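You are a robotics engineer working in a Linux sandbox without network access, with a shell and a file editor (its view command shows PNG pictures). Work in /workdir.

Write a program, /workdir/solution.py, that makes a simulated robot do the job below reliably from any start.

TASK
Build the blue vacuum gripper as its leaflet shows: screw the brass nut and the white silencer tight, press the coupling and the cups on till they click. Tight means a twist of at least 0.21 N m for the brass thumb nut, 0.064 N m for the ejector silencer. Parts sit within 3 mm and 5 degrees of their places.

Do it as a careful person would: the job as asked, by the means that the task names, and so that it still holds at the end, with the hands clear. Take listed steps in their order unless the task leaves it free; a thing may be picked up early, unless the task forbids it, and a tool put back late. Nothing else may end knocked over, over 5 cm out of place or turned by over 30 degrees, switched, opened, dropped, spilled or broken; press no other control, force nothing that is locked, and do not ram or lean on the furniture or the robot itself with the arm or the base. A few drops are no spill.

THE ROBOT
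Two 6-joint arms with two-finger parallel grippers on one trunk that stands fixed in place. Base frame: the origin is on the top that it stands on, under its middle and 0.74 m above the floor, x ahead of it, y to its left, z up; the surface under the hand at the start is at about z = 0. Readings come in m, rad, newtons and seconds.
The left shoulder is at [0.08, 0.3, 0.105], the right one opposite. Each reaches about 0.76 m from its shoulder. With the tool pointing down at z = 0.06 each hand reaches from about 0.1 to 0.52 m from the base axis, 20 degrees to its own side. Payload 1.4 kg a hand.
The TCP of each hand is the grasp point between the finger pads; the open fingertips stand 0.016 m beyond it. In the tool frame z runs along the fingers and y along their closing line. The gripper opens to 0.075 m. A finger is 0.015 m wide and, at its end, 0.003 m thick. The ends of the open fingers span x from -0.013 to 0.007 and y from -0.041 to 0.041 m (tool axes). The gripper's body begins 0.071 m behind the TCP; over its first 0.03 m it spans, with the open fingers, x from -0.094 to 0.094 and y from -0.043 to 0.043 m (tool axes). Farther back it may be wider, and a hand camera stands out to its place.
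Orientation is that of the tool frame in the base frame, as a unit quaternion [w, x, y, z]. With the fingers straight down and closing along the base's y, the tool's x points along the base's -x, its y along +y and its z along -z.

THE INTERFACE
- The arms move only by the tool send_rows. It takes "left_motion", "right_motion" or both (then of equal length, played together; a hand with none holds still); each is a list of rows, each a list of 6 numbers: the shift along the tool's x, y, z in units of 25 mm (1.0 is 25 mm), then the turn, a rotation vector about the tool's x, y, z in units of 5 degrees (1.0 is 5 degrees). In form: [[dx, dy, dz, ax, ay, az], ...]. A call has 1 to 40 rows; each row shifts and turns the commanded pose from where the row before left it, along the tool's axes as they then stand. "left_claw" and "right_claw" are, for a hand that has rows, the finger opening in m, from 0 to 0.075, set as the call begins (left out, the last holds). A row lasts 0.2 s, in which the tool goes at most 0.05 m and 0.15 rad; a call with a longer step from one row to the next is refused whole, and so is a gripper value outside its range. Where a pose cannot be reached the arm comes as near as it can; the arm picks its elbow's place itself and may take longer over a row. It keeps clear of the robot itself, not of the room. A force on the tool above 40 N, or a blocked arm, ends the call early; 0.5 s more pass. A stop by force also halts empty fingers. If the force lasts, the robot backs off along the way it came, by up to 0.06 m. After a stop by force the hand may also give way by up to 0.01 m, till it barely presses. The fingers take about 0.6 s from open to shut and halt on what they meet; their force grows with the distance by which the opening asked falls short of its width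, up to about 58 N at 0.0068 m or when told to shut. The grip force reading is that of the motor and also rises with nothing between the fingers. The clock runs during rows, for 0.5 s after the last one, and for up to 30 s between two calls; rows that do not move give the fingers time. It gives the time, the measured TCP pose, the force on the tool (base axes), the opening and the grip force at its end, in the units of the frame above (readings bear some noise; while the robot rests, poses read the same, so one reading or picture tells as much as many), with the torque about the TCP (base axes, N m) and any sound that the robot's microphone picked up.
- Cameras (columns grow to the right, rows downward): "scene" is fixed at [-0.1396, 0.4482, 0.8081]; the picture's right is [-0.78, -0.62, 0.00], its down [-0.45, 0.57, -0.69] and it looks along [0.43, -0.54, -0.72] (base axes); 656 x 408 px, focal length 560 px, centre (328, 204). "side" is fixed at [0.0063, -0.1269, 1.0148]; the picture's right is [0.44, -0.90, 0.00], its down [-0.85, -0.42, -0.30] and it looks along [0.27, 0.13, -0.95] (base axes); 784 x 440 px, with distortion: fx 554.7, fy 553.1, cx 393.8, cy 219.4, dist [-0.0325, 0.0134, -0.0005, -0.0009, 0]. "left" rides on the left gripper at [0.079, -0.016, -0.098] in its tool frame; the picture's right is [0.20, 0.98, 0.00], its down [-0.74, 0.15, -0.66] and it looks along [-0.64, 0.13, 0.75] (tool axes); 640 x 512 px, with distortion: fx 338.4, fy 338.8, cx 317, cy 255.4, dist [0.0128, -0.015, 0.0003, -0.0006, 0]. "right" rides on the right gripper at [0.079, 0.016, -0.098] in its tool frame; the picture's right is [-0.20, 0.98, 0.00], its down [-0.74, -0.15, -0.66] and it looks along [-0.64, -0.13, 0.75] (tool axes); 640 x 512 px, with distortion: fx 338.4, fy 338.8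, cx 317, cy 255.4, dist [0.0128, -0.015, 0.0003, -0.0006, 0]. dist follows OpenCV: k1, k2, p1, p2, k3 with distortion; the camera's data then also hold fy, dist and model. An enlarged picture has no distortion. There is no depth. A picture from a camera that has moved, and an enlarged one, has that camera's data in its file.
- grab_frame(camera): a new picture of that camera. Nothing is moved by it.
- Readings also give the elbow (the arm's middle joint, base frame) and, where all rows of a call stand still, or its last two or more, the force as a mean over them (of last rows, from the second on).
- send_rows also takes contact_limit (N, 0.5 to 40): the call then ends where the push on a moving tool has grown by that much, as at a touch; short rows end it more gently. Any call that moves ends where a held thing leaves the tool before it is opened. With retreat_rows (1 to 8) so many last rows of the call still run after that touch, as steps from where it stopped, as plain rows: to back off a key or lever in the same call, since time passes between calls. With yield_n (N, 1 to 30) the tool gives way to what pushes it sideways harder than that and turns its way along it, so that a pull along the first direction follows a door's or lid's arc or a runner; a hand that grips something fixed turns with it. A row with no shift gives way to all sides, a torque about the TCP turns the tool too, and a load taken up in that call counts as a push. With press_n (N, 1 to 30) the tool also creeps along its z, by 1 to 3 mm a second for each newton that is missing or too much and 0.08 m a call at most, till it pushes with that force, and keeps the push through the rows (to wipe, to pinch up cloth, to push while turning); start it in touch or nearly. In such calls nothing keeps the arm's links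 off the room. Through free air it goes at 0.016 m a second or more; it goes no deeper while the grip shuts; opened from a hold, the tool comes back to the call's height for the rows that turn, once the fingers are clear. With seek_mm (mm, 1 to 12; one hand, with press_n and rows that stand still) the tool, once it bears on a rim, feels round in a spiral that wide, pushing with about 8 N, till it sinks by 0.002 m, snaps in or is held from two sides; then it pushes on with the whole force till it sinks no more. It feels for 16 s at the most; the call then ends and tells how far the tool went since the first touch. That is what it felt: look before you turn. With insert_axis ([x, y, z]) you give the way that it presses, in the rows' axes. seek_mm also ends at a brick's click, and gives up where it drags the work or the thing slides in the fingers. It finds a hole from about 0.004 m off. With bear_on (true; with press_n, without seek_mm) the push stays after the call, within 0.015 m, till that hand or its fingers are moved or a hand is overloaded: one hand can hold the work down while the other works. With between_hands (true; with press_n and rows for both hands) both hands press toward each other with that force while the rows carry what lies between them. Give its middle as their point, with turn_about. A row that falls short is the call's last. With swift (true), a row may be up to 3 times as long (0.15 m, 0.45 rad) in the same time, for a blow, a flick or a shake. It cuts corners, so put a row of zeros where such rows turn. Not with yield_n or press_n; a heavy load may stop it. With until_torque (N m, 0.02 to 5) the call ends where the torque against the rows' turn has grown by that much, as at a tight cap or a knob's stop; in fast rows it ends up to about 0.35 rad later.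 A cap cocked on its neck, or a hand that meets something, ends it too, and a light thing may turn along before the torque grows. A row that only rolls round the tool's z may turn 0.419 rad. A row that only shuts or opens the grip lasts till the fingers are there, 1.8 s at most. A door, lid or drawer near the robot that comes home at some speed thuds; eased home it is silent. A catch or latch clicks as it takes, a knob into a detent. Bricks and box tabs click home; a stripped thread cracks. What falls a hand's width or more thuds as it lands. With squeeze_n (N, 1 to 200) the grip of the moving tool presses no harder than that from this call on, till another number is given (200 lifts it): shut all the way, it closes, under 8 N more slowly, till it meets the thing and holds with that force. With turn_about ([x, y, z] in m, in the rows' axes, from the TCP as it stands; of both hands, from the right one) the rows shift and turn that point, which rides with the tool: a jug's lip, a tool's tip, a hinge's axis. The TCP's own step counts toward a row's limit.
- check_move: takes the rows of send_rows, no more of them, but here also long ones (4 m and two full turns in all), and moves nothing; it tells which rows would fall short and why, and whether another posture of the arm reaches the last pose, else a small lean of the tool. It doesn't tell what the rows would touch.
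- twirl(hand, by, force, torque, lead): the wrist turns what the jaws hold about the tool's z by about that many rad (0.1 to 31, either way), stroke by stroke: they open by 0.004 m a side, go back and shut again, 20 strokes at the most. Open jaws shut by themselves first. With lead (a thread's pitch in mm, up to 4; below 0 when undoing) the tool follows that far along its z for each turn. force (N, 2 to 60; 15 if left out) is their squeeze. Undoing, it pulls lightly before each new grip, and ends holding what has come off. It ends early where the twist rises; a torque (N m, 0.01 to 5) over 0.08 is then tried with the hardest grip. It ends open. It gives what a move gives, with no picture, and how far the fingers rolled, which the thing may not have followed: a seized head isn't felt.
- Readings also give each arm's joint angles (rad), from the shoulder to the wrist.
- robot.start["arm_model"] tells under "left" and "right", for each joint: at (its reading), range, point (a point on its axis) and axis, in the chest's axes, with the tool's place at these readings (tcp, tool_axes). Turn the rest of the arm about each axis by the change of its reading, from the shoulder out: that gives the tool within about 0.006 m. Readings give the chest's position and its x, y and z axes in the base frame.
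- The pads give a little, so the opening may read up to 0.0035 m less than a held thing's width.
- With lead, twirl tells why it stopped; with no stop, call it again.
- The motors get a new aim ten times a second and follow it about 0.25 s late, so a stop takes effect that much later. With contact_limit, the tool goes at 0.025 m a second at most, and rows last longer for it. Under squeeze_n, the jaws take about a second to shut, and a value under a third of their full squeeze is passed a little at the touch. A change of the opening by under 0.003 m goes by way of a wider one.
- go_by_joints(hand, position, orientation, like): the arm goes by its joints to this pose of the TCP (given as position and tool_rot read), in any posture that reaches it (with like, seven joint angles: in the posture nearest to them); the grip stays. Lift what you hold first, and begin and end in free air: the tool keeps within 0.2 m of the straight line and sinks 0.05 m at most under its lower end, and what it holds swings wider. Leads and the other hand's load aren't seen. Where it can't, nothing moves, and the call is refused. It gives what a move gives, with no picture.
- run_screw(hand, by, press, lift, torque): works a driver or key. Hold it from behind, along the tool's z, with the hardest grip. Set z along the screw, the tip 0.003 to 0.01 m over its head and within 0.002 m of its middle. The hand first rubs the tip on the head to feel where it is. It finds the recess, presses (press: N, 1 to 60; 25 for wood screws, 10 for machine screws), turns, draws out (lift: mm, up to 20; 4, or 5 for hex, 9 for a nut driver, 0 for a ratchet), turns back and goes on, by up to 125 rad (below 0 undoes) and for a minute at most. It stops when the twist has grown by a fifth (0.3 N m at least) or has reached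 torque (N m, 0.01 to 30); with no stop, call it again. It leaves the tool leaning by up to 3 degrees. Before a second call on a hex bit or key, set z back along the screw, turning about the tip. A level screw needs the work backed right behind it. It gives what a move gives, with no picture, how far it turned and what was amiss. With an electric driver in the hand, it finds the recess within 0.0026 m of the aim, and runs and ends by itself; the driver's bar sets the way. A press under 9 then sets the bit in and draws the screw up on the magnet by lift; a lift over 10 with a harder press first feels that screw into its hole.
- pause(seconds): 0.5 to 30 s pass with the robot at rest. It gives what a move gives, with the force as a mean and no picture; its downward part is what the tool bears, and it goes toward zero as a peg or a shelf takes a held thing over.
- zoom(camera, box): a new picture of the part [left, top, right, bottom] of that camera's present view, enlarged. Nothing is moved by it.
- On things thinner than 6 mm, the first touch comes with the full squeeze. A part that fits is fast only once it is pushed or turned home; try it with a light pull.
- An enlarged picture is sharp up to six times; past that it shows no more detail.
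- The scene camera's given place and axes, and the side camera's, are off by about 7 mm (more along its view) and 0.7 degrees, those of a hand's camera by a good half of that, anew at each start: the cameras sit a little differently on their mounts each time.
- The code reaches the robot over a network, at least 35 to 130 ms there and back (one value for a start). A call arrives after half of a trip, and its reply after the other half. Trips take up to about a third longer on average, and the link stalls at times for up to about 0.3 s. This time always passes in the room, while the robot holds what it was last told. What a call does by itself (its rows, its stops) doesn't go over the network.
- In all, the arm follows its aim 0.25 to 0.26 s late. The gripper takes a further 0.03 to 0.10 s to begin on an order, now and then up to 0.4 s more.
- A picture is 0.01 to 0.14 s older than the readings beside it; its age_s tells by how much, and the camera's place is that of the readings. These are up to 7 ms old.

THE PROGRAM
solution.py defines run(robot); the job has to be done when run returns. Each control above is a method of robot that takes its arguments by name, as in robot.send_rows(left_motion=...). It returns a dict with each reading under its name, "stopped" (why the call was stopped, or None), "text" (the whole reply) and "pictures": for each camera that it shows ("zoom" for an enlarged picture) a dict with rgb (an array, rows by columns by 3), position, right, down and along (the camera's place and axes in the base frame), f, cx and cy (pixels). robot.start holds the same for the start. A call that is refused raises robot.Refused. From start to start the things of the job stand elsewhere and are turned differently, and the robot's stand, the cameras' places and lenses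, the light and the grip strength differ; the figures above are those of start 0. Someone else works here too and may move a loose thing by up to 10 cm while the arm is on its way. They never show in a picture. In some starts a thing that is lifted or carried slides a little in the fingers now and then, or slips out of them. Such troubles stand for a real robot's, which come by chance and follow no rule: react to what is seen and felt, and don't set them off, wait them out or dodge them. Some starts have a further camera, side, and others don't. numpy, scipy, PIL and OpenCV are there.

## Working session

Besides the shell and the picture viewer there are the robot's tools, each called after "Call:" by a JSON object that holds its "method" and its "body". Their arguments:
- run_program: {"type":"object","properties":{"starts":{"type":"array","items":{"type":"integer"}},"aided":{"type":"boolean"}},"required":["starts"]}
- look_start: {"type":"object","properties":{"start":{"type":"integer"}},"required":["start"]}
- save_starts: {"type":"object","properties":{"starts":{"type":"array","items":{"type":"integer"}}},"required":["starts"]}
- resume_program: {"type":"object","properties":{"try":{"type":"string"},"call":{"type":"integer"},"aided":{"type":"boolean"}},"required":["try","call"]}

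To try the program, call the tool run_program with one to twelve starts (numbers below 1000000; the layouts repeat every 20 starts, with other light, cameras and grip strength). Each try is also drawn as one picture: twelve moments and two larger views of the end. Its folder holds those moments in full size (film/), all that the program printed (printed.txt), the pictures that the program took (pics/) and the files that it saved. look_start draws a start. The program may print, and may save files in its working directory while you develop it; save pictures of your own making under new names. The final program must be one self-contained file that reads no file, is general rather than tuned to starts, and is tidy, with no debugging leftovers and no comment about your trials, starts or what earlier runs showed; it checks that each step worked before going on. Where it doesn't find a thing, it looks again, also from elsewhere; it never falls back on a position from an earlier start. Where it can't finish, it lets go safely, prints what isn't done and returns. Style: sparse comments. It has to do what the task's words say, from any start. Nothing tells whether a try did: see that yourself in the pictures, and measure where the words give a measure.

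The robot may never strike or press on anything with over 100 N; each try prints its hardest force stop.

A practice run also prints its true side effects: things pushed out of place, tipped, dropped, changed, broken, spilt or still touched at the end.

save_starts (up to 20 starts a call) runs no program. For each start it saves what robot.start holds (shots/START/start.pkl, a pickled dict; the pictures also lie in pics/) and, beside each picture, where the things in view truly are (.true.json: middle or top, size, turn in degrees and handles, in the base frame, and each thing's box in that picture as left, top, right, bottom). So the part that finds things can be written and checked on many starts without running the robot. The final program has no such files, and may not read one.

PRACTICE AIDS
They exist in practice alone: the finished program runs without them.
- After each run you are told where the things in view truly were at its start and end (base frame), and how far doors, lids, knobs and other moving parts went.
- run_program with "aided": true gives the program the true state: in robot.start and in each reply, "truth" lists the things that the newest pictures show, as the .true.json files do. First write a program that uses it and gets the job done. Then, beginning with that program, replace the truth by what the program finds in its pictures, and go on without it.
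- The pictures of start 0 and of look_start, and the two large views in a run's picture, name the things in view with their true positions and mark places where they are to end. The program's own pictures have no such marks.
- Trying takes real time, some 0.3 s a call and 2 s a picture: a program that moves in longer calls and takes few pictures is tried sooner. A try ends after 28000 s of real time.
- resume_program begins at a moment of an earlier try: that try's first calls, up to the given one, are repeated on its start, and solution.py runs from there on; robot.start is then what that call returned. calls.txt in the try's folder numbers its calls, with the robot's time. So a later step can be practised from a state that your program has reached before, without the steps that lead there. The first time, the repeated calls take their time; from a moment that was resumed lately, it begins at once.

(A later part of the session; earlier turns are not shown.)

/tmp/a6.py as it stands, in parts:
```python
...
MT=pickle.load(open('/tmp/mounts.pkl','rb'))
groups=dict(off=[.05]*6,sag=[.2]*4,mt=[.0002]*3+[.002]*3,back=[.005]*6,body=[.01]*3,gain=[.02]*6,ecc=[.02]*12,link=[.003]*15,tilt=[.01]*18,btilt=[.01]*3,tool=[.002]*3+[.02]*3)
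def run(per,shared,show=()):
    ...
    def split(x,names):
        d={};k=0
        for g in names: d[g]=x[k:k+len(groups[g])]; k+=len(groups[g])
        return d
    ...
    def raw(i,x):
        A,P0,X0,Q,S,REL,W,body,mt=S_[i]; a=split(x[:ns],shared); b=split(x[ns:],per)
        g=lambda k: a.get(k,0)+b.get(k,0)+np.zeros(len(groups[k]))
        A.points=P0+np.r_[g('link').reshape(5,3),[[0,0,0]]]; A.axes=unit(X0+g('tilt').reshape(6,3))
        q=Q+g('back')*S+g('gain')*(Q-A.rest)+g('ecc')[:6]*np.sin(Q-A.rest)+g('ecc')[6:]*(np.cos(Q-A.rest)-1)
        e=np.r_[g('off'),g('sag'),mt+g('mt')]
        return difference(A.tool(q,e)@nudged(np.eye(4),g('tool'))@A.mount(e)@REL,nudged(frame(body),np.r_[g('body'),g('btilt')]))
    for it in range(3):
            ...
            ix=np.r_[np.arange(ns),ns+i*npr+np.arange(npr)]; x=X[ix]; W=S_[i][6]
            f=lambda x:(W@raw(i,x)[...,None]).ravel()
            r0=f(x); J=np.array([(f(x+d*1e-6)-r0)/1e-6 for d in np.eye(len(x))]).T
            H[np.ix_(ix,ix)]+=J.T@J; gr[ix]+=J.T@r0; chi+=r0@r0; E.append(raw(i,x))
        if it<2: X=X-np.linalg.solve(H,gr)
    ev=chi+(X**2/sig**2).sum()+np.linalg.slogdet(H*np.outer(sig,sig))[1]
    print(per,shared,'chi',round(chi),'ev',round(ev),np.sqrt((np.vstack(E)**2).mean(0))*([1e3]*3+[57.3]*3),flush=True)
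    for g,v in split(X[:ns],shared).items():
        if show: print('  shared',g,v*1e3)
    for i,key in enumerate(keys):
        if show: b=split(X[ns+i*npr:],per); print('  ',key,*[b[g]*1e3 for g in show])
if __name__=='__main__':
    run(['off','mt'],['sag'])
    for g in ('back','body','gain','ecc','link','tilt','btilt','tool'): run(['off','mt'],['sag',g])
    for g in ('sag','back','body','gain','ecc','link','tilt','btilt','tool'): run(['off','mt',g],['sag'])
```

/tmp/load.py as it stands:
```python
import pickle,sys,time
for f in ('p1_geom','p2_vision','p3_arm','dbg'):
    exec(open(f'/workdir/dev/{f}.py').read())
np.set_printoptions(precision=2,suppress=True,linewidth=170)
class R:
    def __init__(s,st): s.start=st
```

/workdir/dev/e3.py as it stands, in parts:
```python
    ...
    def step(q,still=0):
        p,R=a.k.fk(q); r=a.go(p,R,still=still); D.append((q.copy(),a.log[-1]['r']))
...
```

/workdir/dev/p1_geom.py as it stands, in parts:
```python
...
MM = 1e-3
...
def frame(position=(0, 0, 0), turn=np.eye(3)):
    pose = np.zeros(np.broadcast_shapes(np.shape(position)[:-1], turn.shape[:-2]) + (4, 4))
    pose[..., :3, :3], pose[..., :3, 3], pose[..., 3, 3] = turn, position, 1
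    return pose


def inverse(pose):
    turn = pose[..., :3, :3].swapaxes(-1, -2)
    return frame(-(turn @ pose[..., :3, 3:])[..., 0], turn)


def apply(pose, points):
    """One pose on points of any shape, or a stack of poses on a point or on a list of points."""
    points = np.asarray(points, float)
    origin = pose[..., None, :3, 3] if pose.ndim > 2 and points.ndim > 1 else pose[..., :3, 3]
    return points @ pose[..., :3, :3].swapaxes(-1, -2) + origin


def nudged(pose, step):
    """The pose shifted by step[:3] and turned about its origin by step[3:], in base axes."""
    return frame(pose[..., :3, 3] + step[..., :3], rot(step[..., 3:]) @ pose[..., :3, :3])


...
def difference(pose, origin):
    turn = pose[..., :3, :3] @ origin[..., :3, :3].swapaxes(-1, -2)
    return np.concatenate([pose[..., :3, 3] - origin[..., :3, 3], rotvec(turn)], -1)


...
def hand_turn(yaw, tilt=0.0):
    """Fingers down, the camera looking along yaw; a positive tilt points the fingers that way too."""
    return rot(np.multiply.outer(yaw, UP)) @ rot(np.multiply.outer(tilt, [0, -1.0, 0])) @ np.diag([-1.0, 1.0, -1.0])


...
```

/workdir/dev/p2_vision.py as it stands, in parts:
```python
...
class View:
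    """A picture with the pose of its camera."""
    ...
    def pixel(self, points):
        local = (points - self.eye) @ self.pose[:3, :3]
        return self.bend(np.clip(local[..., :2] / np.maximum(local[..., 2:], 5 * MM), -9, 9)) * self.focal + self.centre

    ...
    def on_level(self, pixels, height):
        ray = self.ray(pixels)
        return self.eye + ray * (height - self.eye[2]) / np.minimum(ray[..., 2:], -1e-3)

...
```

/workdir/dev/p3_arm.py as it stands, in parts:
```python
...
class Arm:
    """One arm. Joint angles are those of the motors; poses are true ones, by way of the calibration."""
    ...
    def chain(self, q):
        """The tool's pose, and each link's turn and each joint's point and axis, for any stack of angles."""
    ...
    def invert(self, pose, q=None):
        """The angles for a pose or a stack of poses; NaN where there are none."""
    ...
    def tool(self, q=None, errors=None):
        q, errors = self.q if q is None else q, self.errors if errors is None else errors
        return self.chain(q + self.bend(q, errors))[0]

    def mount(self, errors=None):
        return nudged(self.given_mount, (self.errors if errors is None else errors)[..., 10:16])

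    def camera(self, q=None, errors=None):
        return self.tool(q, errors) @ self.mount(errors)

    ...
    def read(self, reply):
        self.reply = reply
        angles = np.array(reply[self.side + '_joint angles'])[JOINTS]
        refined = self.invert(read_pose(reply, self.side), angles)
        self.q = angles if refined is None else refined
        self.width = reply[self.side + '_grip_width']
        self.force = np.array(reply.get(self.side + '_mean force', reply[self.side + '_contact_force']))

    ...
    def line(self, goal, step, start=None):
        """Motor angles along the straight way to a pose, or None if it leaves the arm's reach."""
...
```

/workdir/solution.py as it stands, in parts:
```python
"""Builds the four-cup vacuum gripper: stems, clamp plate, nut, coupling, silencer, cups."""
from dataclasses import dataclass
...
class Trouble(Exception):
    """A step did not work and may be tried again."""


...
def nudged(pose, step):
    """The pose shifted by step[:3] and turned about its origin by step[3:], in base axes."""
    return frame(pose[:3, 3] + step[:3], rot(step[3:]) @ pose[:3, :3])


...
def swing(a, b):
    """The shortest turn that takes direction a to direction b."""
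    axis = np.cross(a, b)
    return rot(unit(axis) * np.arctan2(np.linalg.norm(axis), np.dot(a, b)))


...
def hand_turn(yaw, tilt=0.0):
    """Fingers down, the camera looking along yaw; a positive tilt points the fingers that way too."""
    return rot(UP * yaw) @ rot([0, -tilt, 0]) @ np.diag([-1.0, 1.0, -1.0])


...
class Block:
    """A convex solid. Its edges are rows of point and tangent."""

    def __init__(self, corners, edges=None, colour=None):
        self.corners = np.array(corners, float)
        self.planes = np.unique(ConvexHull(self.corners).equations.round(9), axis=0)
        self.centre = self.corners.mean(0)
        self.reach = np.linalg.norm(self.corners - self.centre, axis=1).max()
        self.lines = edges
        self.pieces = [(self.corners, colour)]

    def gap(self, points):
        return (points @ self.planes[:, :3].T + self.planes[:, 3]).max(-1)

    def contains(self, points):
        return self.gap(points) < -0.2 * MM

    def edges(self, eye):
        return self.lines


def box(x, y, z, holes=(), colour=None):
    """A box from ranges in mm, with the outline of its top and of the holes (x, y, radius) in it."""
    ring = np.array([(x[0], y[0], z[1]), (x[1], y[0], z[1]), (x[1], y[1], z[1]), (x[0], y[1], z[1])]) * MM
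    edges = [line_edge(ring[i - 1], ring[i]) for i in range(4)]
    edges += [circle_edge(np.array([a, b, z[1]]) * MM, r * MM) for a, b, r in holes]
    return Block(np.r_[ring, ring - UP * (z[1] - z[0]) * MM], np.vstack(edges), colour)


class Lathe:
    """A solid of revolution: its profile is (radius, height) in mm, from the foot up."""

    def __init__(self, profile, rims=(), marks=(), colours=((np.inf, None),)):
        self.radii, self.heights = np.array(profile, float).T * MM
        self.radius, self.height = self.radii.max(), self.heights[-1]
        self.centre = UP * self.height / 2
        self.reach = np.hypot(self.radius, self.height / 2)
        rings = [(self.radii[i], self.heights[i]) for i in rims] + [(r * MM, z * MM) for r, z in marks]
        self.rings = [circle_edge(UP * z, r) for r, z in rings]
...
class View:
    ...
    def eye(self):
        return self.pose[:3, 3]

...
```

```bash
cd /workdir && mkdir -p dev/an && cp /tmp/a[2-7].py /tmp/load.py /tmp/bodyfits[17].pkl /tmp/mounts.pkl dev/an/ && cat > /tmp/a8.py <<'E'
src=open('/tmp/a6.py').read().split("if __name__")[0]
src=src.replace("tool=[.002]*3+[.02]*3)","tool=[.002]*3+[.02]*3,scale=[.01])").replace("@A.mount(e)@REL","@A.mount(e)@frame(REL[:,:3,3]*(1+g('scale')),REL[:,:3,:3])")
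src+='''
    if show:
      for i,key in enumerate(keys):
        A,P0,X0,Q,S,REL,W,body,mt=S_[i]; a=split(X[:ns],shared); b=split(X[ns+i*npr:],per)
        g=lambda k: a.get(k,0)+b.get(k,0)+np.zeros(len(groups[k]))
        A.points=P0; A.axes=X0; e=np.r_[g('off'),g('sag'),mt]; sg=1 if key[1]=='right' else -1
        Wd=frame(body)@inverse(nudged(frame(body),np.r_[g('body'),g('btilt')]))
        o=[]
        for p in ([.4,-.3*sg,.12],[.3,-.1*sg,.06],[.25,-.3*sg,.03]):
            q=A.invert(frame(p,hand_turn(0.))); o.append(difference(Wd@A.tool(q,e),A.chain(q)[0])*([1e3]*3+[57.3]*3))
        print(key,o[0],o[1],o[2][:3])
'''
exec(src)
np.set_printoptions(precision=1,linewidth=220)
run(['off','mt','body','btilt'],['sag','back','btilt','scale'],show=['off','body','btilt'])
E
timeout 500 python /tmp/a8.py
```

```text
['off', 'mt', 'body', 'btilt'] ['sag', 'back', 'btilt', 'scale'] chi 1615 ev 2969 [0.6 0.5 0.4 0.1 0.2 0.1]
  shared sag [ 13.3  -8.1 103.2  90.5]
  shared back [-1.7 -0.7 -0.3 -0.6 -1.2 -0.5]
  shared btilt [ 0.6 14.5  1.5]
  shared scale [-3.5]
   (1, 'right') [ 10.2 -10.2  24.8 -10.   23.8 -48.7] [-3.6 -2.6 -5.6] [ 3.4 -0.2 -0.4]
   (1, 'left') [ -1.2 -13.3  15.1   8.5  13.8  36.6] [-3.2  1.2 -1.8] [-5.6  6.4  0.5]
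   (2, 'right') [ 12.8  -3.4  -2.7 -20.9  29.3 -73. ] [ 4.9 -4.2 -3.9] [-0.1 -0.3  2.3]
   (2, 'left') [  0.3 -10.2   4.8  34.8   3.3  15.1] [-8.8  1.6  0.2] [0.1 6.2 2.1]
   (6, 'right') [ -6.4  -7.9  10.5  27.9 -39.8  83.9] [-8.6  6.5 -0.6] [ 7.4 -3.2 -1.8]
   (6, 'left') [-16.4 -12.2  11.3 -16.2 -41.2 -23.4] [ 2.1 -0.1 -0.1] [-8.7  0.1 -0.6]
   (7, 'right') [  0.5   3.4   6.1 -41.2   2.3 -44.2] [ 8.4 -1.7 -6. ] [1.9 7.  1.9]
   (7, 'left') [ -5.2 -13.1  10.9  47.6  -3.9  52.4] [-9.9 -0.5  0.6] [-3.6 -1.1  3.8]
   (8, 'right') [ -3.5 -19.8  10.2  91.2   1.5  39.6] [-22.    0.5   4.2] [  4.7 -11.   -1.5]
   (8, 'left') [  5.7 -14.3  -7.6   8.8  24.8  32.2] [0.9 3.4 3.2] [ 1.1  3.  -0.5]
   (9, 'right') [  5.2 -11.5   2.   17.6  -1.9  60.5] [-3.7  2.8  1.2] [ 4.8 -3.8 -0.8]
   (9, 'left') [  5.4  -3.4   6.4 -39.1  15.   42.7] [ 7.  -0.4 -4.3] [-4.9 11.4 -3.5]
(1, 'right') [ 0.5  0.2  2.6 -1.6 -0.3  3.3] [ 1.1 -2.5  0.2 -1.7 -1.2  3.3] [-0.3 -1.5  1.7]
(1, 'left') [-1.7 -0.6  3.6  1.1 -0.4  2.1] [ 1.   2.4  0.4  1.5 -1.1  2.1] [-0.5 -0.1  1.1]
(2, 'right') [ 0.4  0.4  3.2 -1.8 -2.1  4.7] [ 1.1  4.1  1.6 -0.8 -2.9  4.7] [ 2.1 -1.   2.9]
(2, 'left') [ 0.5 -2.   2.1  0.2  0.7  0.6] [2.7 3.3 0.1 1.3 0.2 0.7] [ 2.5 -1.5 -0.1]
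(6, 'right') [ 0.5  2.3  2.7  1.8  1.4 -5.2] [-0.5 -3.8  1.1  0.1  2.2 -5.2] [0.8 2.5 2.4]
(6, 'left') [-0.1 -0.8  3.3 -1.9 -1.6 -0.5] [-0.8 -1.6  1.7 -1.8 -0.2 -0.5] [ 0.9 -2.4  1.9]
(7, 'right') [-0.3 -0.7  2.  -0.3 -2.8  2.4] [-0.8  4.4  0.3  0.5 -2.7  2.4] [ 0.4 -0.5  1.8]
(7, 'left') [-1.1 -1.6  3.8  0.   2.1  3. ] [1.4 6.4 1.8 1.8 1.6 3. ] [-0.1 -1.3  2.4]
(8, 'right') [-0.9  0.3  3.4 -0.5  4.7 -2.5] [  4.4 -13.1   1.2  -3.4   3.6  -2.5] [-0.2  0.3  2.3]
(8, 'left') [-0.8 -2.7  1.9  1.3 -1.5  1.5] [ 2.1 -3.6  0.1  0.8 -2.3  1.5] [ 2.7 -1.8 -0.6]
(9, 'right') [-0.5  2.3  2.1 -0.2  0.1 -3.2] [-0.1 -0.7  0.2 -0.7 -0.1 -3.2] [1.1 1.1 1.2]
(9, 'left') [-0.2 -1.1  2.9  1.  -3.3  2.3] [ 0.  -5.7 -0.1 -0.1 -3.6  2.3] [ 1.5 -0.2  1.1]
```

```bash
cd /workdir && python - <<'E'
import cv2,numpy as np
a=cv2.imread('shots/0/pics/000_scene.png');b=cv2.imread('shots/0/pics/000_side.png')
a=cv2.resize(a,None,fx=1.5,fy=1.5,interpolation=cv2.INTER_CUBIC);b=cv2.resize(b,(int(784*612/440),612),interpolation=cv2.INTER_CUBIC)
cv2.imwrite('/tmp/v.png',np.hstack([a,b]))
E
```

```text
(no output)
```

View /tmp/v.png

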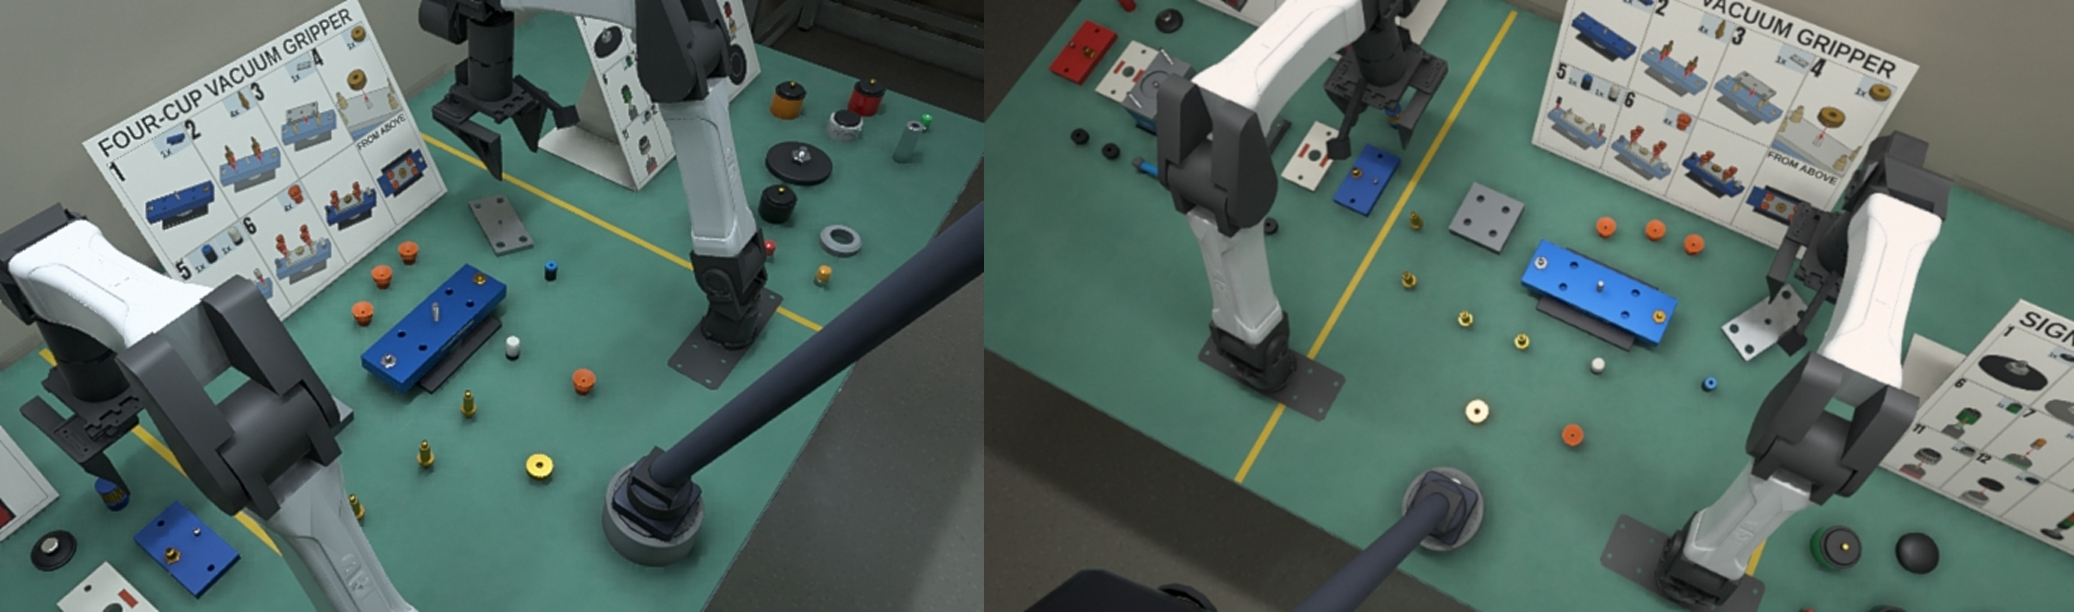

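```bash
cd /workdir && python - <<'E'
import json,glob,numpy as np,collections
A=collections.defaultdict(list)
for n in range(20):
    T={}
    for f in glob.glob(f'shots/{n}/pics/*.true.json'):
        j=json.load(open(f))
        for t in (j if isinstance(j,list) else j.get('things',[])): T[t['name'],tuple(t.get('centre',t.get('top',[0]))) ]=t
    ref=[t for (k,c),t in T.items() if k=='blue pump head']
    if not ref: print(n,'no ref'); continue
    b=np.array(ref[0]['centre'])-[.02,.375,.013]
    print(n,b[:2].round(3),end='; ')
    for (k,c),t in T.items():
        if k in ('cup stem','suction cup','clamp plate','brass thumb nut','ejector silencer','hose coupling'):
            if n==0: A[k].append((t['size'],))
            continue
        A[k].append((tuple((np.array(c)-b).round(3)),tuple(t['size']),t.get('yaw')))
print()
for k,v in A.items(): print(k,len(v),[[list(map(float,x)) if isinstance(x,(tuple,list)) else x for x in e] for e in list({str(e):e for e in v}.values())[:2]])
E
grep -h -i "leaflet" -r start0/pics/*.json runs/00*/printed.txt | cut -c1-600 | head -5
```

```text
0 [ 0.34  -0.055]; 1 [ 0.34  -0.055]; 2 [ 0.34  -0.055]; 3 no ref
4 [ 0.34  -0.155]; 5 [ 0.34  -0.055]; 6 [ 0.29  -0.105]; 7 [ 0.29  -0.155]; 8 [ 0.29  -0.155]; 9 [ 0.34  -0.055]; 10 [ 0.34  -0.055]; 11 [ 0.29  -0.105]; 12 [ 0.29  -0.055]; 13 [ 0.34  -0.055]; 14 [ 0.34  -0.055]; 15 [ 0.34  -0.055]; 16 [ 0.34  -0.155]; 17 [ 0.34  -0.055]; 18 [ 0.29  -0.105]; 19 [ 0.34  -0.155]; 
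cup stem 4 [[[0.018, 0.018, 0.047]]]
clamp plate 1 [[[0.116, 0.056, 0.009]]]
brass thumb nut 1 [[[0.03, 0.03, 0.015]]]
ejector silencer 1 [[[0.018, 0.018, 0.029]]]
hose coupling 1 [[[0.017, 0.017, 0.024]]]
suction cup 4 [[[0.026, 0.026, 0.024]]]
blue pump head 19 [[[0.02, 0.375, 0.013], [0.056, 0.1, 0.025], -90.0]]
inlet filter 19 [[[0.125, 0.385, 0.02], [0.024, 0.024, 0.04], -90.0]]
valve plate 19 [[[0.02, 0.463, 0.005], [0.056, 0.1, 0.01], -90.0]]
pump diaphragm 19 [[[0.128, 0.46, 0.007], [0.044, 0.044, 0.014], -90.0]]
[{'name': 'cup stem', 'centre': [0.329, 0.22, 0.024], 'size': [0.018, 0.018, 0.047], 'yaw': -32.0, 'tilt': 0, 'foot_top_z': [0.0, 0.047]}, {'name': 'cup stem', 'centre': [0.233, 0.092, 0.024], 'size': [0.018, 0.018, 0.047], 'yaw': 35.0, 'tilt': 0, 'foot_top_z': [0.0, 0.047]}, {'name': 'cup stem', 'centre': [0.248, 0.187, 0.024], 'size': [0.018, 0.018, 0.047], 'yaw': -68.0, 'tilt': 0, 'foot_top_z': [0.0, 0.047]}, {'name': 'cup stem', 'centre': [0.238, 0.01, 0.024], 'size': [0.018, 0.018, 0.047], 'yaw': 177.0, 'tilt': 0, 'foot_top_z': [0.0, 0.047]}, {'name': 'clamp plate', 'centre': [0.411, -0.2
[{'name': 'cup stem', 'centre': [0.329, 0.22, 0.024], 'size': [0.018, 0.018, 0.047], 'yaw': -32.0, 'tilt': 0, 'foot_top_z': [0.0, 0.047]}, {'name': 'cup stem', 'centre': [0.233, 0.092, 0.024], 'size': [0.018, 0.018, 0.047], 'yaw': 35.0, 'tilt': 0, 'foot_top_z': [0.0, 0.047]}, {'name': 'cup stem', 'centre': [0.248, 0.187, 0.024], 'size': [0.018, 0.018, 0.047], 'yaw': -68.0, 'tilt': 0, 'foot_top_z': [0.0, 0.047]}, {'name': 'cup stem', 'centre': [0.238, 0.01, 0.024], 'size': [0.018, 0.018, 0.047], 'yaw': 177.0, 'tilt': 0, 'foot_top_z': [0.0, 0.047]}, {'name': 'clamp plate', 'centre': [0.411, -0.2
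```

```bash
cd /workdir && python - <<'E'
import re,glob,ast
seen=set()
for f in glob.glob('runs/00*/printed.txt'):
    for m in re.finditer(r"\{'name': '[^}]*\}",open(f).read()):
        try: t=ast.literal_eval(m.group(0))
        except Exception: continue
        if t['name'] not in seen:
            seen.add(t['name'])
            if t['name'] not in ('cup stem','suction cup'): print(f[5:15],t['name'],t.get('centre'),t.get('size'),t.get('yaw'))
E
cat > /tmp/h.py <<'E'
exec(open('/tmp/load.py').read())
def handpts(w,ey):
    P=[]
    for h in (0,10,28,51,75,87):
        t=np.interp(h,[0,28,51,75],[2.8,7.7,17.4,24])
        for x in (6,-6-.85*h):
            for y in (0,t):
                for s in (1,-1): P.append([x,s*(w/2+y),16-h])
    return np.array(P)*MM
ims=[]
for n,cam in ((0,'scene'),(5,'scene'),(7,'scene'),(0,'side')):
    st=pickle.load(open(f'shots/{n}/start.pkl','rb')); v=View(st['pictures'][cam])
    for h in ('right','left'):
        A=Arm(R(st),h); T=A.tool(); c=v.pixel(apply(T,[0,0,-.09])).astype(int)
        im=cv2.copyMakeBorder((255*(st['pictures'][cam]['rgb'][:,:,::-1]/255.)**.5).astype(np.uint8),100,100,100,100,0)[c[1]:c[1]+200,c[0]:c[0]+200]
        im=cv2.resize(im,None,fx=2.5,fy=2.5,interpolation=cv2.INTER_CUBIC)
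        f=lambda p: tuple(((v.pixel(p)-c+100.5)*2.5).astype(int).tolist())
        for p in apply(T,handpts(75,0)): cv2.circle(im,f(p),2,(0,0,255),-1)
        B=[[x,y,-.071] for x,y in ((-.094,-.043),(.094,-.043),(.094,.043),(-.094,.043))]
        for i in range(4): cv2.line(im,f(apply(T,B[i-1])),f(apply(T,B[i])),(0,255,0),1)
        cv2.circle(im,f(A.camera()[:3,3]),4,(255,0,0),-1)
        for p in A.chain(A.q)[1][3:]: cv2.circle(im,f(p),4,(0,255,255),-1)
        ims.append(im)
cv2.imwrite('/tmp/v.png',np.vstack([np.hstack(ims[0::2]),np.hstack(ims[1::2])]))
E
python /tmp/h.py
```

```text
004_start2 clamp plate [0.411, -0.278, 0.005] [0.116, 0.056, 0.009] -31.0
004_start2 brass thumb nut [0.128, 0.021, 0.008] [0.03, 0.03, 0.015] 23.0
004_start2 ejector silencer [0.252, -0.095, 0.015] [0.018, 0.018, 0.029] -82.0
004_start2 hose coupling [0.294, -0.238, 0.012] [0.017, 0.017, 0.024] 178.0
004_start2 gripper body [0.34, -0.055, 0.035] [0.2, 0.1, 0.07] -90.0
004_start2 blue pump head [0.36, 0.32, 0.013] [0.056, 0.1, 0.025] -90.0
004_start2 inlet filter [0.465, 0.33, 0.02] [0.024, 0.024, 0.04] -90.0
004_start2 valve plate [0.36, 0.408, 0.005] [0.056, 0.1, 0.01] -90.0
004_start2 stem rack [0.38, 0.135, 0.009] [0.08, 0.08, 0.018] -90.0
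004_start2 green lens [0.17, -0.455, 0.028] [0.05, 0.05, 0.055] -90.0
004_start2 vacuum gripper leaflet [0.613, -0.078, 0.133] [0.42, 0.193, 0.265] -90.0
```

View /tmp/v.png

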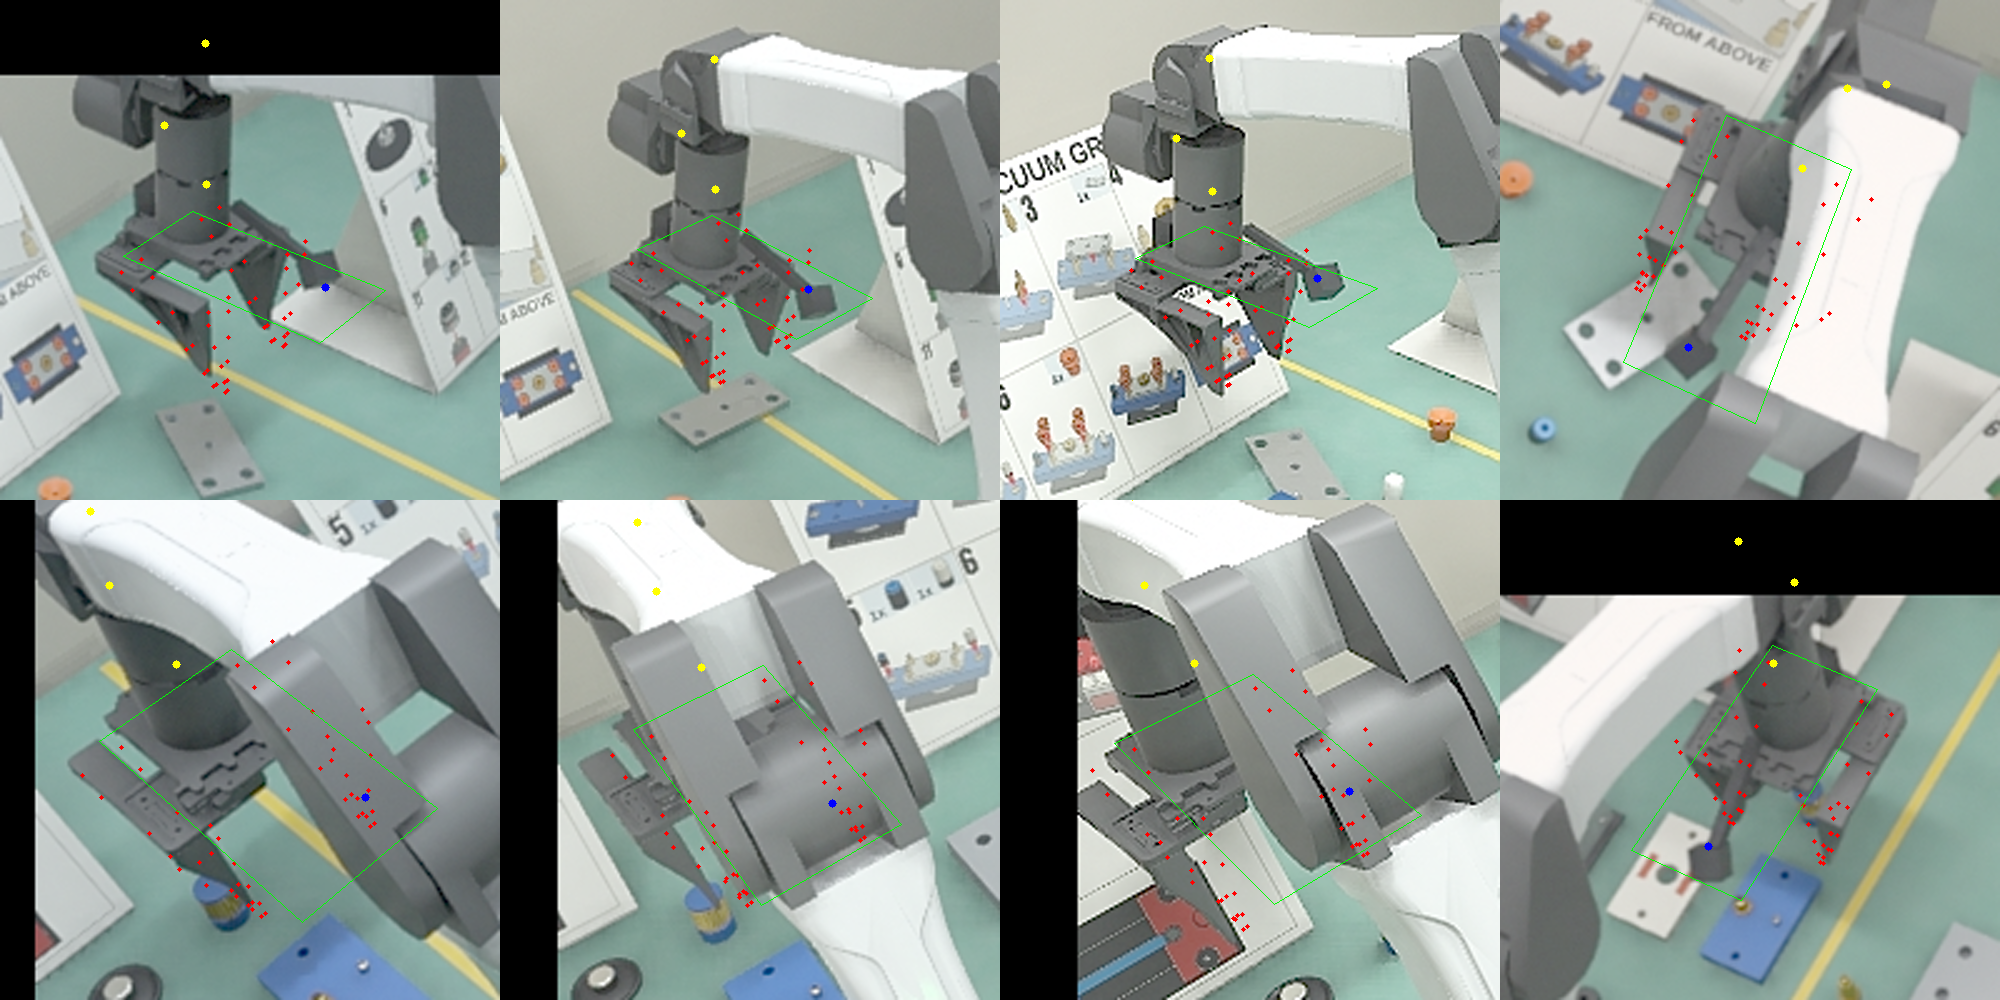

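```bash
cd /workdir && cat > /tmp/g.py <<'E'
exec(open('/tmp/load.py').read())
np.set_printoptions(precision=3)
st=pickle.load(open('shots/0/start.pkl','rb'))
b=np.array([.34,-.055,0])
v=View(st['pictures']['scene']); w=View(st['pictures']['side'])
S=lambda x,y,z=0:v.on_level(np.array([x,y])/1.5,z)
W=lambda x,y,z=0:w.on_level(np.array([x-984,y])*440/612,z)
print('body',S(435,320,.045)-b,W(1600,292,.045)-b)
print('signal leaflet foot',S(637,190)-b,S(540,145)-b,S(760,66)-b,W(1880,465)-b,W(1912,337)-b,W(2074,560)-b)
print('own leaflet foot',S(446,194)-b,S(282,320)-b,W(1533,143)-b)
print('pump leaflet foot',S(57,497)-b,S(0,540)-b)
print('pole foot',S(603,500,.02),S(703,505,.02),W(1403,510,.02),W(1484,508,.02))
print('base plates',S(668,360),S(712,387),S(782,297),W(1345,380),W(1325,418),W(1198,355))
print('tape',S(500,174)-b,S(820,330)-b,W(1240,482)-b,W(1513,12)-b)
A=Arm(R(st),'right'); print(apply(inverse(A.rest_tool),A.points), A.axes@A.rest_tool[:3,:3])
for n in (3,7,12):
    s=pickle.load(open(f'shots/{n}/start.pkl','rb')); print(n,s['right_position'],s['left_position'],Arm(R(s),'right').points[0])
im=[cv2.imread(f'shots/{n}/pics/000_scene.png') for n in (3,7,12,16)]
cv2.imwrite('/tmp/v.png',np.vstack([np.hstack(im[:2]),np.hstack(im[2:])]))
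E
python /tmp/g.py
```

```text
body [ 0.013 -0.001  0.045] [-0.001 -0.009  0.045]
signal leaflet foot [-0.02  -0.426  0.   ] [ 0.164 -0.427  0.   ] [-0.004 -0.872  0.   ] [-0.04  -0.434  0.   ] [ 0.145 -0.418  0.   ] [-0.045 -0.697  0.   ]
own leaflet foot [ 0.201 -0.236 -0.   ] [0.198 0.094 0.   ] [0.183 0.181 0.   ]
pump leaflet foot [0.191 0.424 0.   ] [0.192 0.49  0.   ]
pole foot [0.059 0.011 0.02 ] [-0.027 -0.05   0.02 ] [-0.023  0.038  0.02 ] [ 0.024 -0.052  0.02 ]
base plates [ 0.11  -0.216  0.   ] [ 0.047 -0.213  0.   ] [ 0.047 -0.407 -0.   ] [0.09  0.194 0.   ] [0.034 0.191 0.   ] [0.031 0.391 0.   ]
tape [ 0.168 -0.326  0.   ] [-0.357 -0.328  0.   ] [-0.427  0.302  0.   ] [0.379 0.312 0.   ]
[[ 0.338 -0.007  0.064]
 [ 0.318 -0.006  0.022]
 [ 0.207 -0.003 -0.217]
 [-0.044  0.001 -0.24 ]
 [-0.084  0.    -0.166]
 [-0.044 -0.    -0.131]] [[ 0.021  0.008 -1.   ]
 [ 0.012  1.     0.008]
 [ 0.012  1.     0.008]
 [ 0.012  1.     0.008]
 [ 1.    -0.012  0.   ]
 [ 0.     0.     1.   ]]
3 [0.3963, -0.2951, 0.123] [0.3919, 0.2945, 0.1187] [ 0.06  -0.3    0.064]
7 [0.3957, -0.2951, 0.1242] [0.399, 0.294, 0.1191] [ 0.06  -0.3    0.064]
12 [0.3969, -0.2952, 0.1261] [0.3926, 0.2953, 0.1312] [ 0.06  -0.3    0.064]
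```

View /tmp/v.png

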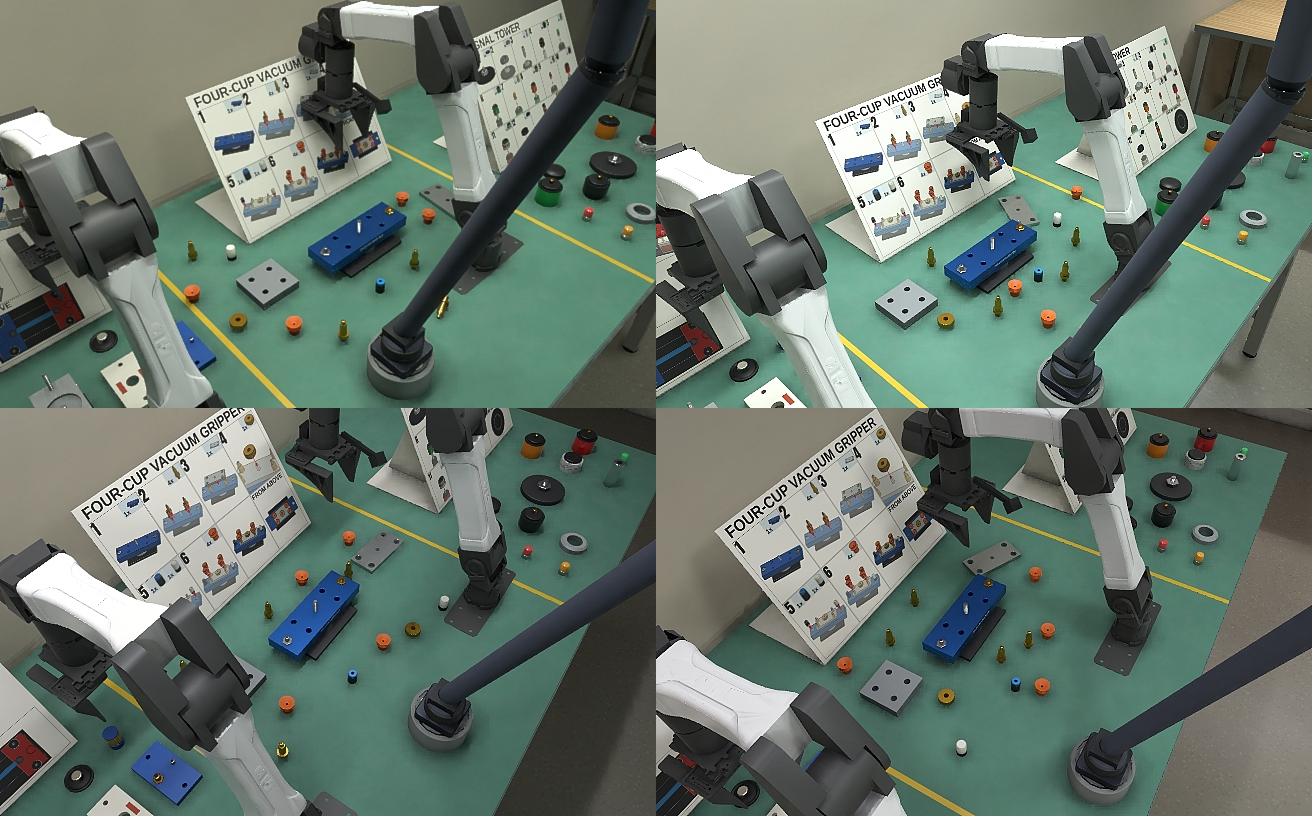

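```bash
cd /workdir && cat > dev/p1_geom.py <<'E'
"""Builds the four-cup vacuum gripper: stems, clamp plate, nut, coupling, silencer, cups."""
from dataclasses import dataclass

import cv2
import numpy as np
from scipy.spatial import ConvexHull
from scipy.spatial.transform import Rotation

MM = 1e-3
DEG = np.pi / 180
UP = np.array([0.0, 0.0, 1.0])
SIDEWAYS = np.array([0.0, 1.0, 0.0])


class Trouble(Exception):
    """A step did not work and may be tried again."""


# ---------------------------------------------------------------- frames (most take stacks too)

SKEW = np.cross(np.eye(3), np.eye(3)[:, None]).swapaxes(0, 1).reshape(3, 9) * -1


def norm(vector):
    return np.sqrt(np.square(vector).sum(-1))


def unit(vector):
    return vector / np.maximum(norm(vector), 1e-12)[..., None]


def skew(vector):
    return (vector @ SKEW).reshape(np.shape(vector)[:-1] + (3, 3))


def cross(a, b):
    return (skew(a) @ np.asarray(b)[..., None])[..., 0]


def rot(vector):
    angle = np.maximum(norm(vector), 1e-9)[..., None, None]
    k = skew(vector) / angle
    return np.eye(3) + np.sin(angle) * k + (1 - np.cos(angle)) * k @ k


def rotvec(turn):
    sine = turn.reshape(turn.shape[:-2] + (9,)) @ SKEW.T / 2
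    size = np.maximum(norm(sine), 1e-12)
    return sine * (np.arctan2(size, (np.trace(turn, axis1=-2, axis2=-1) - 1) / 2) / size)[..., None]


def squared(axes):
    """The turn nearest to three rounded axes."""
    u, _, v = np.linalg.svd(np.array(axes).T)
    return u @ v


def swing(a, b):
    """The shortest turn that takes direction a to direction b."""
    axis = cross(a, b)
    return rot(unit(axis) * np.arctan2(norm(axis), np.dot(a, b)))


def frame(position=(0, 0, 0), turn=np.eye(3)):
    pose = np.zeros(np.broadcast_shapes(np.shape(position)[:-1], turn.shape[:-2]) + (4, 4))
    pose[..., :3, :3], pose[..., :3, 3], pose[..., 3, 3] = turn, position, 1
    return pose


def spun(angle, axis=UP):
    return frame(turn=rot(np.multiply.outer(angle, axis)))


def inverse(pose):
    turn = pose[..., :3, :3].swapaxes(-1, -2)
    return frame(-(turn @ pose[..., :3, 3:])[..., 0], turn)


def apply(pose, points):
    points = np.asarray(points, float)
    origin = pose[..., None, :3, 3] if pose.ndim > 2 and points.ndim > 1 else pose[..., :3, 3]
    return points @ pose[..., :3, :3].swapaxes(-1, -2) + origin


def nudged(pose, step):
    """The pose shifted by step[:3] and turned about its origin by step[3:], in base axes."""
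    return frame(pose[..., :3, 3] + step[..., :3], rot(step[..., 3:]) @ pose[..., :3, :3])


def shifted(pose, shift):
    return frame(pose[..., :3, 3] + shift, pose[..., :3, :3])


def difference(pose, origin):
    turn = pose[..., :3, :3] @ origin[..., :3, :3].swapaxes(-1, -2)
    return np.concatenate([pose[..., :3, 3] - origin[..., :3, 3], rotvec(turn)], -1)


def lean(pose):
    return np.arccos(np.clip(pose[..., 2, 2], -1, 1))


def heading(pose):
    return np.arctan2(pose[..., 1, 0], pose[..., 0, 0])


def flat_distance(a, b):
    return norm(a[..., :2, 3] - b[..., :2, 3])


def hand_pose(position, yaw, tilt=0.0):
    """Fingers down, the camera looking along yaw; a positive tilt points the fingers that way too."""
    return frame(position) @ spun(yaw) @ spun(np.pi - tilt, SIDEWAYS)


def grid(*ranges):
    return [values.ravel() for values in np.meshgrid(*ranges, indexing='ij')]


# ---------------------------------------------------------------- shapes

def line_edge(a, b, spacing=3 * MM):
    """An edge is rows of point and tangent."""
    count = max(2, int(norm(b - a) / spacing))
    share = (np.arange(count)[:, None] + 0.5) / count
    return np.c_[a + share * (b - a), np.tile(unit(b - a), (count, 1))]


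def circle_edge(centre, radius, count=0):
    count = count or int(np.clip(radius / MM * 4, 12, 48))
    a = np.arange(count) * 2 * np.pi / count
    return np.c_[centre + radius * np.c_[np.cos(a), np.sin(a), 0 * a], -np.sin(a), np.cos(a), 0 * a]


class Block:
    """A convex solid."""

    def __init__(self, corners, edges=None, colour=None):
        self.corners = np.array(corners, float)
        self.planes = np.unique(ConvexHull(self.corners).equations.round(9), axis=0)
        self.centre = self.corners.mean(0)
        self.reach = norm(self.corners - self.centre).max()
        self.height = self.corners[:, 2].max()
        self.lines = edges
        self.pieces = [(self.corners, colour)]

    def gap(self, points):
        return (points @ self.planes[:, :3].T + self.planes[:, 3]).max(-1)

    def contains(self, points):
        return self.gap(points) < -0.2 * MM

    def edges(self, eye):
        return self.lines

    def rests(self):
        return spun(np.arange(0, 180, 10) * DEG)


def box(x, y, z, holes=(), colour=None):
    """A box from ranges in mm, with the outline of its top and of the holes (x, y, radius) in it."""
    ring = np.array([(x[0], y[0], z[1]), (x[1], y[0], z[1]), (x[1], y[1], z[1]), (x[0], y[1], z[1])]) * MM
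    edges = [line_edge(ring[i - 1], ring[i]) for i in range(4)]
    edges += [circle_edge(np.array([a, b, z[1]]) * MM, r * MM) for a, b, r in holes]
    return Block(np.r_[ring, ring - UP * (z[1] - z[0]) * MM], np.vstack(edges), colour)


def leaflet(x, y):
    """A card that leans back from its foot at x, with the prop behind it."""
    return Block(np.array([(x + dx, end, z) for end in y for dx, z in ((0, -45), (130, 225), (195, -45))]) * MM)


class Lathe:
    """A solid of revolution: its profile is (radius, height) in mm, from the foot up."""

    def __init__(self, profile, rims=(), marks=(), colours=((np.inf, None),)):
        self.radii, self.heights = np.array(profile, float).T * MM
        self.radius, self.height = self.radii.max(), self.heights[-1]
        self.centre = UP * self.height / 2
        self.reach = np.hypot(self.radius, self.height / 2)
        rings = [(self.radii[i], self.heights[i]) for i in rims] + [(r * MM, z * MM) for r, z in marks]
        self.rings = [circle_edge(UP * z, r) for r, z in rings]
        self.steps = np.flatnonzero(np.diff(self.heights) > 0)
        self.pieces = []
        for i in self.steps:
            ends = [circle_edge(UP * self.heights[k], self.radii[k], 20)[:, :3] for k in (i, i + 1)]
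            colour = next(name for top, name in colours if self.heights[i] < top * MM - 1e-6)
            self.pieces.append((np.vstack(ends), colour))
        self.corners = np.vstack([points for points, _ in self.pieces])

    def gap(self, points):
        i, z = self.steps, points[..., 2:]
        out = norm(points[..., :2])[..., None] - np.maximum(self.radii[i], self.radii[i + 1])
        over = np.maximum(self.heights[i] - z, z - self.heights[i + 1])
        return (np.hypot(np.maximum(out, 0), np.maximum(over, 0)) + np.minimum(np.maximum(out, over), 0)).min(-1)

    def contains(self, points):
        z = points[..., 2]
        inside = norm(points[..., :2]) < np.interp(z, self.heights, self.radii) - 0.1 * MM
        return inside & (z > self.heights[0] + 0.1 * MM) & (z < self.height - 0.1 * MM)

    def edges(self, eye):
        found = list(self.rings)
        for i in np.flatnonzero(np.diff(self.heights) > 1.9 * MM):
            (r0, r1), (z0, z1) = self.radii[i:i + 2], self.heights[i:i + 2]
            cosine = (r0 + (r1 - r0) / (z1 - z0) * (eye[2] - z0)) / max(np.hypot(*eye[:2]), 1e-6)
            if abs(cosine) < 0.95:
                for angle in np.arctan2(eye[1], eye[0]) + np.arccos(cosine) * np.array([1, -1]):
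                    out = np.array([np.cos(angle), np.sin(angle), 0])
                    found.append(line_edge(out * r0 + UP * z0, out * r1 + UP * z1, MM))
        return np.vstack(found)

    def rests(self):
        """The poses in which it can lie with its middle over the origin, the upright one first."""
        section = np.r_[np.c_[self.radii, self.heights], np.c_[-self.radii, self.heights]] - self.centre[1:]
        hull, poses = ConvexHull(section), []
        for ends, (out, along, offset) in sorted(zip(hull.simplices, hull.equations), key=lambda side: side[1][1]):
            span = section[ends] @ [-along, out]
            if out > -1e-6 and span.min() < 0 < span.max() and np.ptp(span) > 7 * MM:
                pose = frame(-offset * UP) @ spun(np.arctan2(out, -along), SIDEWAYS) @ frame(-self.centre)
                poses += list(spun(np.arange(0, 360, 15 if out > 0.1 else 360) * DEG) @ pose)
        return np.array(poses)


class Balls:
    def __init__(self, centres, radii):
        self.centres, self.radii = centres, radii
        self.centre = centres.mean(0)
        self.reach = (norm(centres - self.centre) + radii).max()

    def gap(self, points):
        return (norm(points[..., None, :] - self.centres) - self.radii).min(-1)


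@dataclass(eq=False)
class Thing:
    name: str
    shape: object
    pose: np.ndarray
    score: float = 0.0

    @property
    def middle(self):
        return apply(self.pose, self.shape.centre)

    @property
    def top(self):
        return apply(self.pose, self.shape.corners)[:, 2].max()

    def at(self, pose):
        return Thing(self.name, self.shape, pose, self.score)


def clearance(points, radii, things, most=30 * MM):
    """For each set of balls, the least gap to the things or to the mat."""
    gaps = np.minimum(points[..., 2] - radii + 4 * MM, most)
    for thing in things:
        near = norm(points - thing.middle) < thing.shape.reach + radii + most
        if near.any():
            gap = thing.shape.gap(apply(inverse(thing.pose), points[near])) - np.broadcast_to(radii, near.shape)[near]
            gaps[near] = np.minimum(gaps[near], gap)
    return gaps.min(-1)


SOCKETS = [(x, y) for x in (17, -17) for y in (45, -45)]
PORT_Y = 86
BODY_TOP = 45 * MM

SHAPES = {
    'stem': Lathe([(4, 0), (5, 1), (5, 10), (9, 10), (9, 16), (6, 16), (6, 35), (4.8, 39), (3.5, 39), (3.5, 45.7),
                   (2.3, 47)], rims=(1, 3, 4, 7), marks=[(1.5, 47)], colours=[(99, 'brass')]),
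    'plate': box((-28, 28), (-58, 58), (3, 9), [(x, y, 6.5) for x, y in SOCKETS] + [(0, 0, 4.5)], 'pale'),
    'nut': Lathe([(8, 0), (8, 5), (14.7, 5), (14.7, 15)], rims=(2, 3), marks=[(4.4, 15)], colours=[(99, 'brass')]),
    'coupling': Lathe([(8.3, 0), (8.3, 20), (7.3, 20), (7.3, 23.3), (6.6, 24)], rims=(0, 1, 2, 3),
                      marks=[(2.9, 24)], colours=[(20, 'dark'), (99, 'blue')]),
    'silencer': Lathe([(8.8, 0), (8.8, 10), (8.5, 10), (8.5, 27), (7.3, 29)], rims=(0, 2, 4),
                      colours=[(10, 'dark'), (99, 'pale')]),
    'cup': Lathe([(9, 0), (9, 10), (12.5, 14), (12.5, 15), (9, 19), (13, 23), (13, 24)], rims=(0, 2, 5, 6),
                 colours=[(99, 'orange')]),
    'rack': box((-40, 40), (-40, 40), (0, 18), colour='pale'),
}
RESTS = {name: shape.rests() for name, shape in SHAPES.items()}

# The body and what stands around it, in the frame of the middle of the body's top.
BODY = [
    Thing('body', box((-33, 33), (-100, 100), (-20, 0), [(x, y, 5.4) for x, y in SOCKETS]), frame()),
    Thing('stud', Lathe([(3.9, 0), (3.9, 23.5), (3, 25)], rims=(2,)), frame()),
    Thing('nipple', Lathe([(9.5, 0), (9.5, 3), (4, 3), (4, 11.5), (2.7, 13)], marks=[(1.9, 13)]),
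          frame([0, PORT_Y * MM, 0])),
    Thing('port', Lathe([(9.5, 0), (9.5, 3), (3.9, 3), (3.9, 9), (3, 11)], rims=(4,)), frame([0, -PORT_Y * MM, 0])),
]
SURROUNDINGS = [Thing('fixture', shape, frame()) for shape in (
    box((-51, 51), (-70, 70), (-45, -34)), box((-28, 28), (-28, 28), (-34, -20)),
    leaflet(176, (-238, 192)), leaflet(-38, (-900, -420)), leaflet(180, (415, 900)),
    box((-250, 190), (345, 900), (-45, 10)), box((-500, -30), (-900, -372), (-45, 35)))]
TAPES = np.array([-323, 311]) * MM
POLE = Thing('pole', Lathe([(50, 0), (50, 40), (42, 40), (42, 85), (24, 85), (24, 900)]), frame())
E
python - <<'E'
exec(open('/workdir/dev/p1_geom.py').read())
print(np.allclose(cross(np.array([1.,2,3]),np.array([3.,1,0])),np.cross([1,2,3],[3,1,0])), hand_pose([0,0,0],0.).round(2), hand_pose([0,0,0],0.,.3).round(2))
for k,v in RESTS.items(): print(k,len(v),np.unique(np.degrees(lean(v)).round()),np.unique((apply(v,SHAPES[k].corners)[...,2].min(-1)*1e3).round(1)))
E
```

```text
True [[-1.  0.  0.  0.]
 [ 0.  1.  0.  0.]
 [-0.  0. -1.  0.]
 [ 0.  0.  0.  1.]] [[-0.96  0.    0.3   0.  ]
 [ 0.    1.    0.    0.  ]
 [-0.3   0.   -0.96  0.  ]
 [ 0.    0.    0.    1.  ]]
stem 25 [ 0. 99.] [-0.]
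plate 18 [0.] [3.]
nut 26 [  0.  90. 180.] [0.]
coupling 26 [  0.  90. 180.] [-0.]
silencer 26 [  0.  91. 180.] [-0.]
cup 26 [  0.  76. 180.] [0.]
rack 18 [0.] [0.]
```

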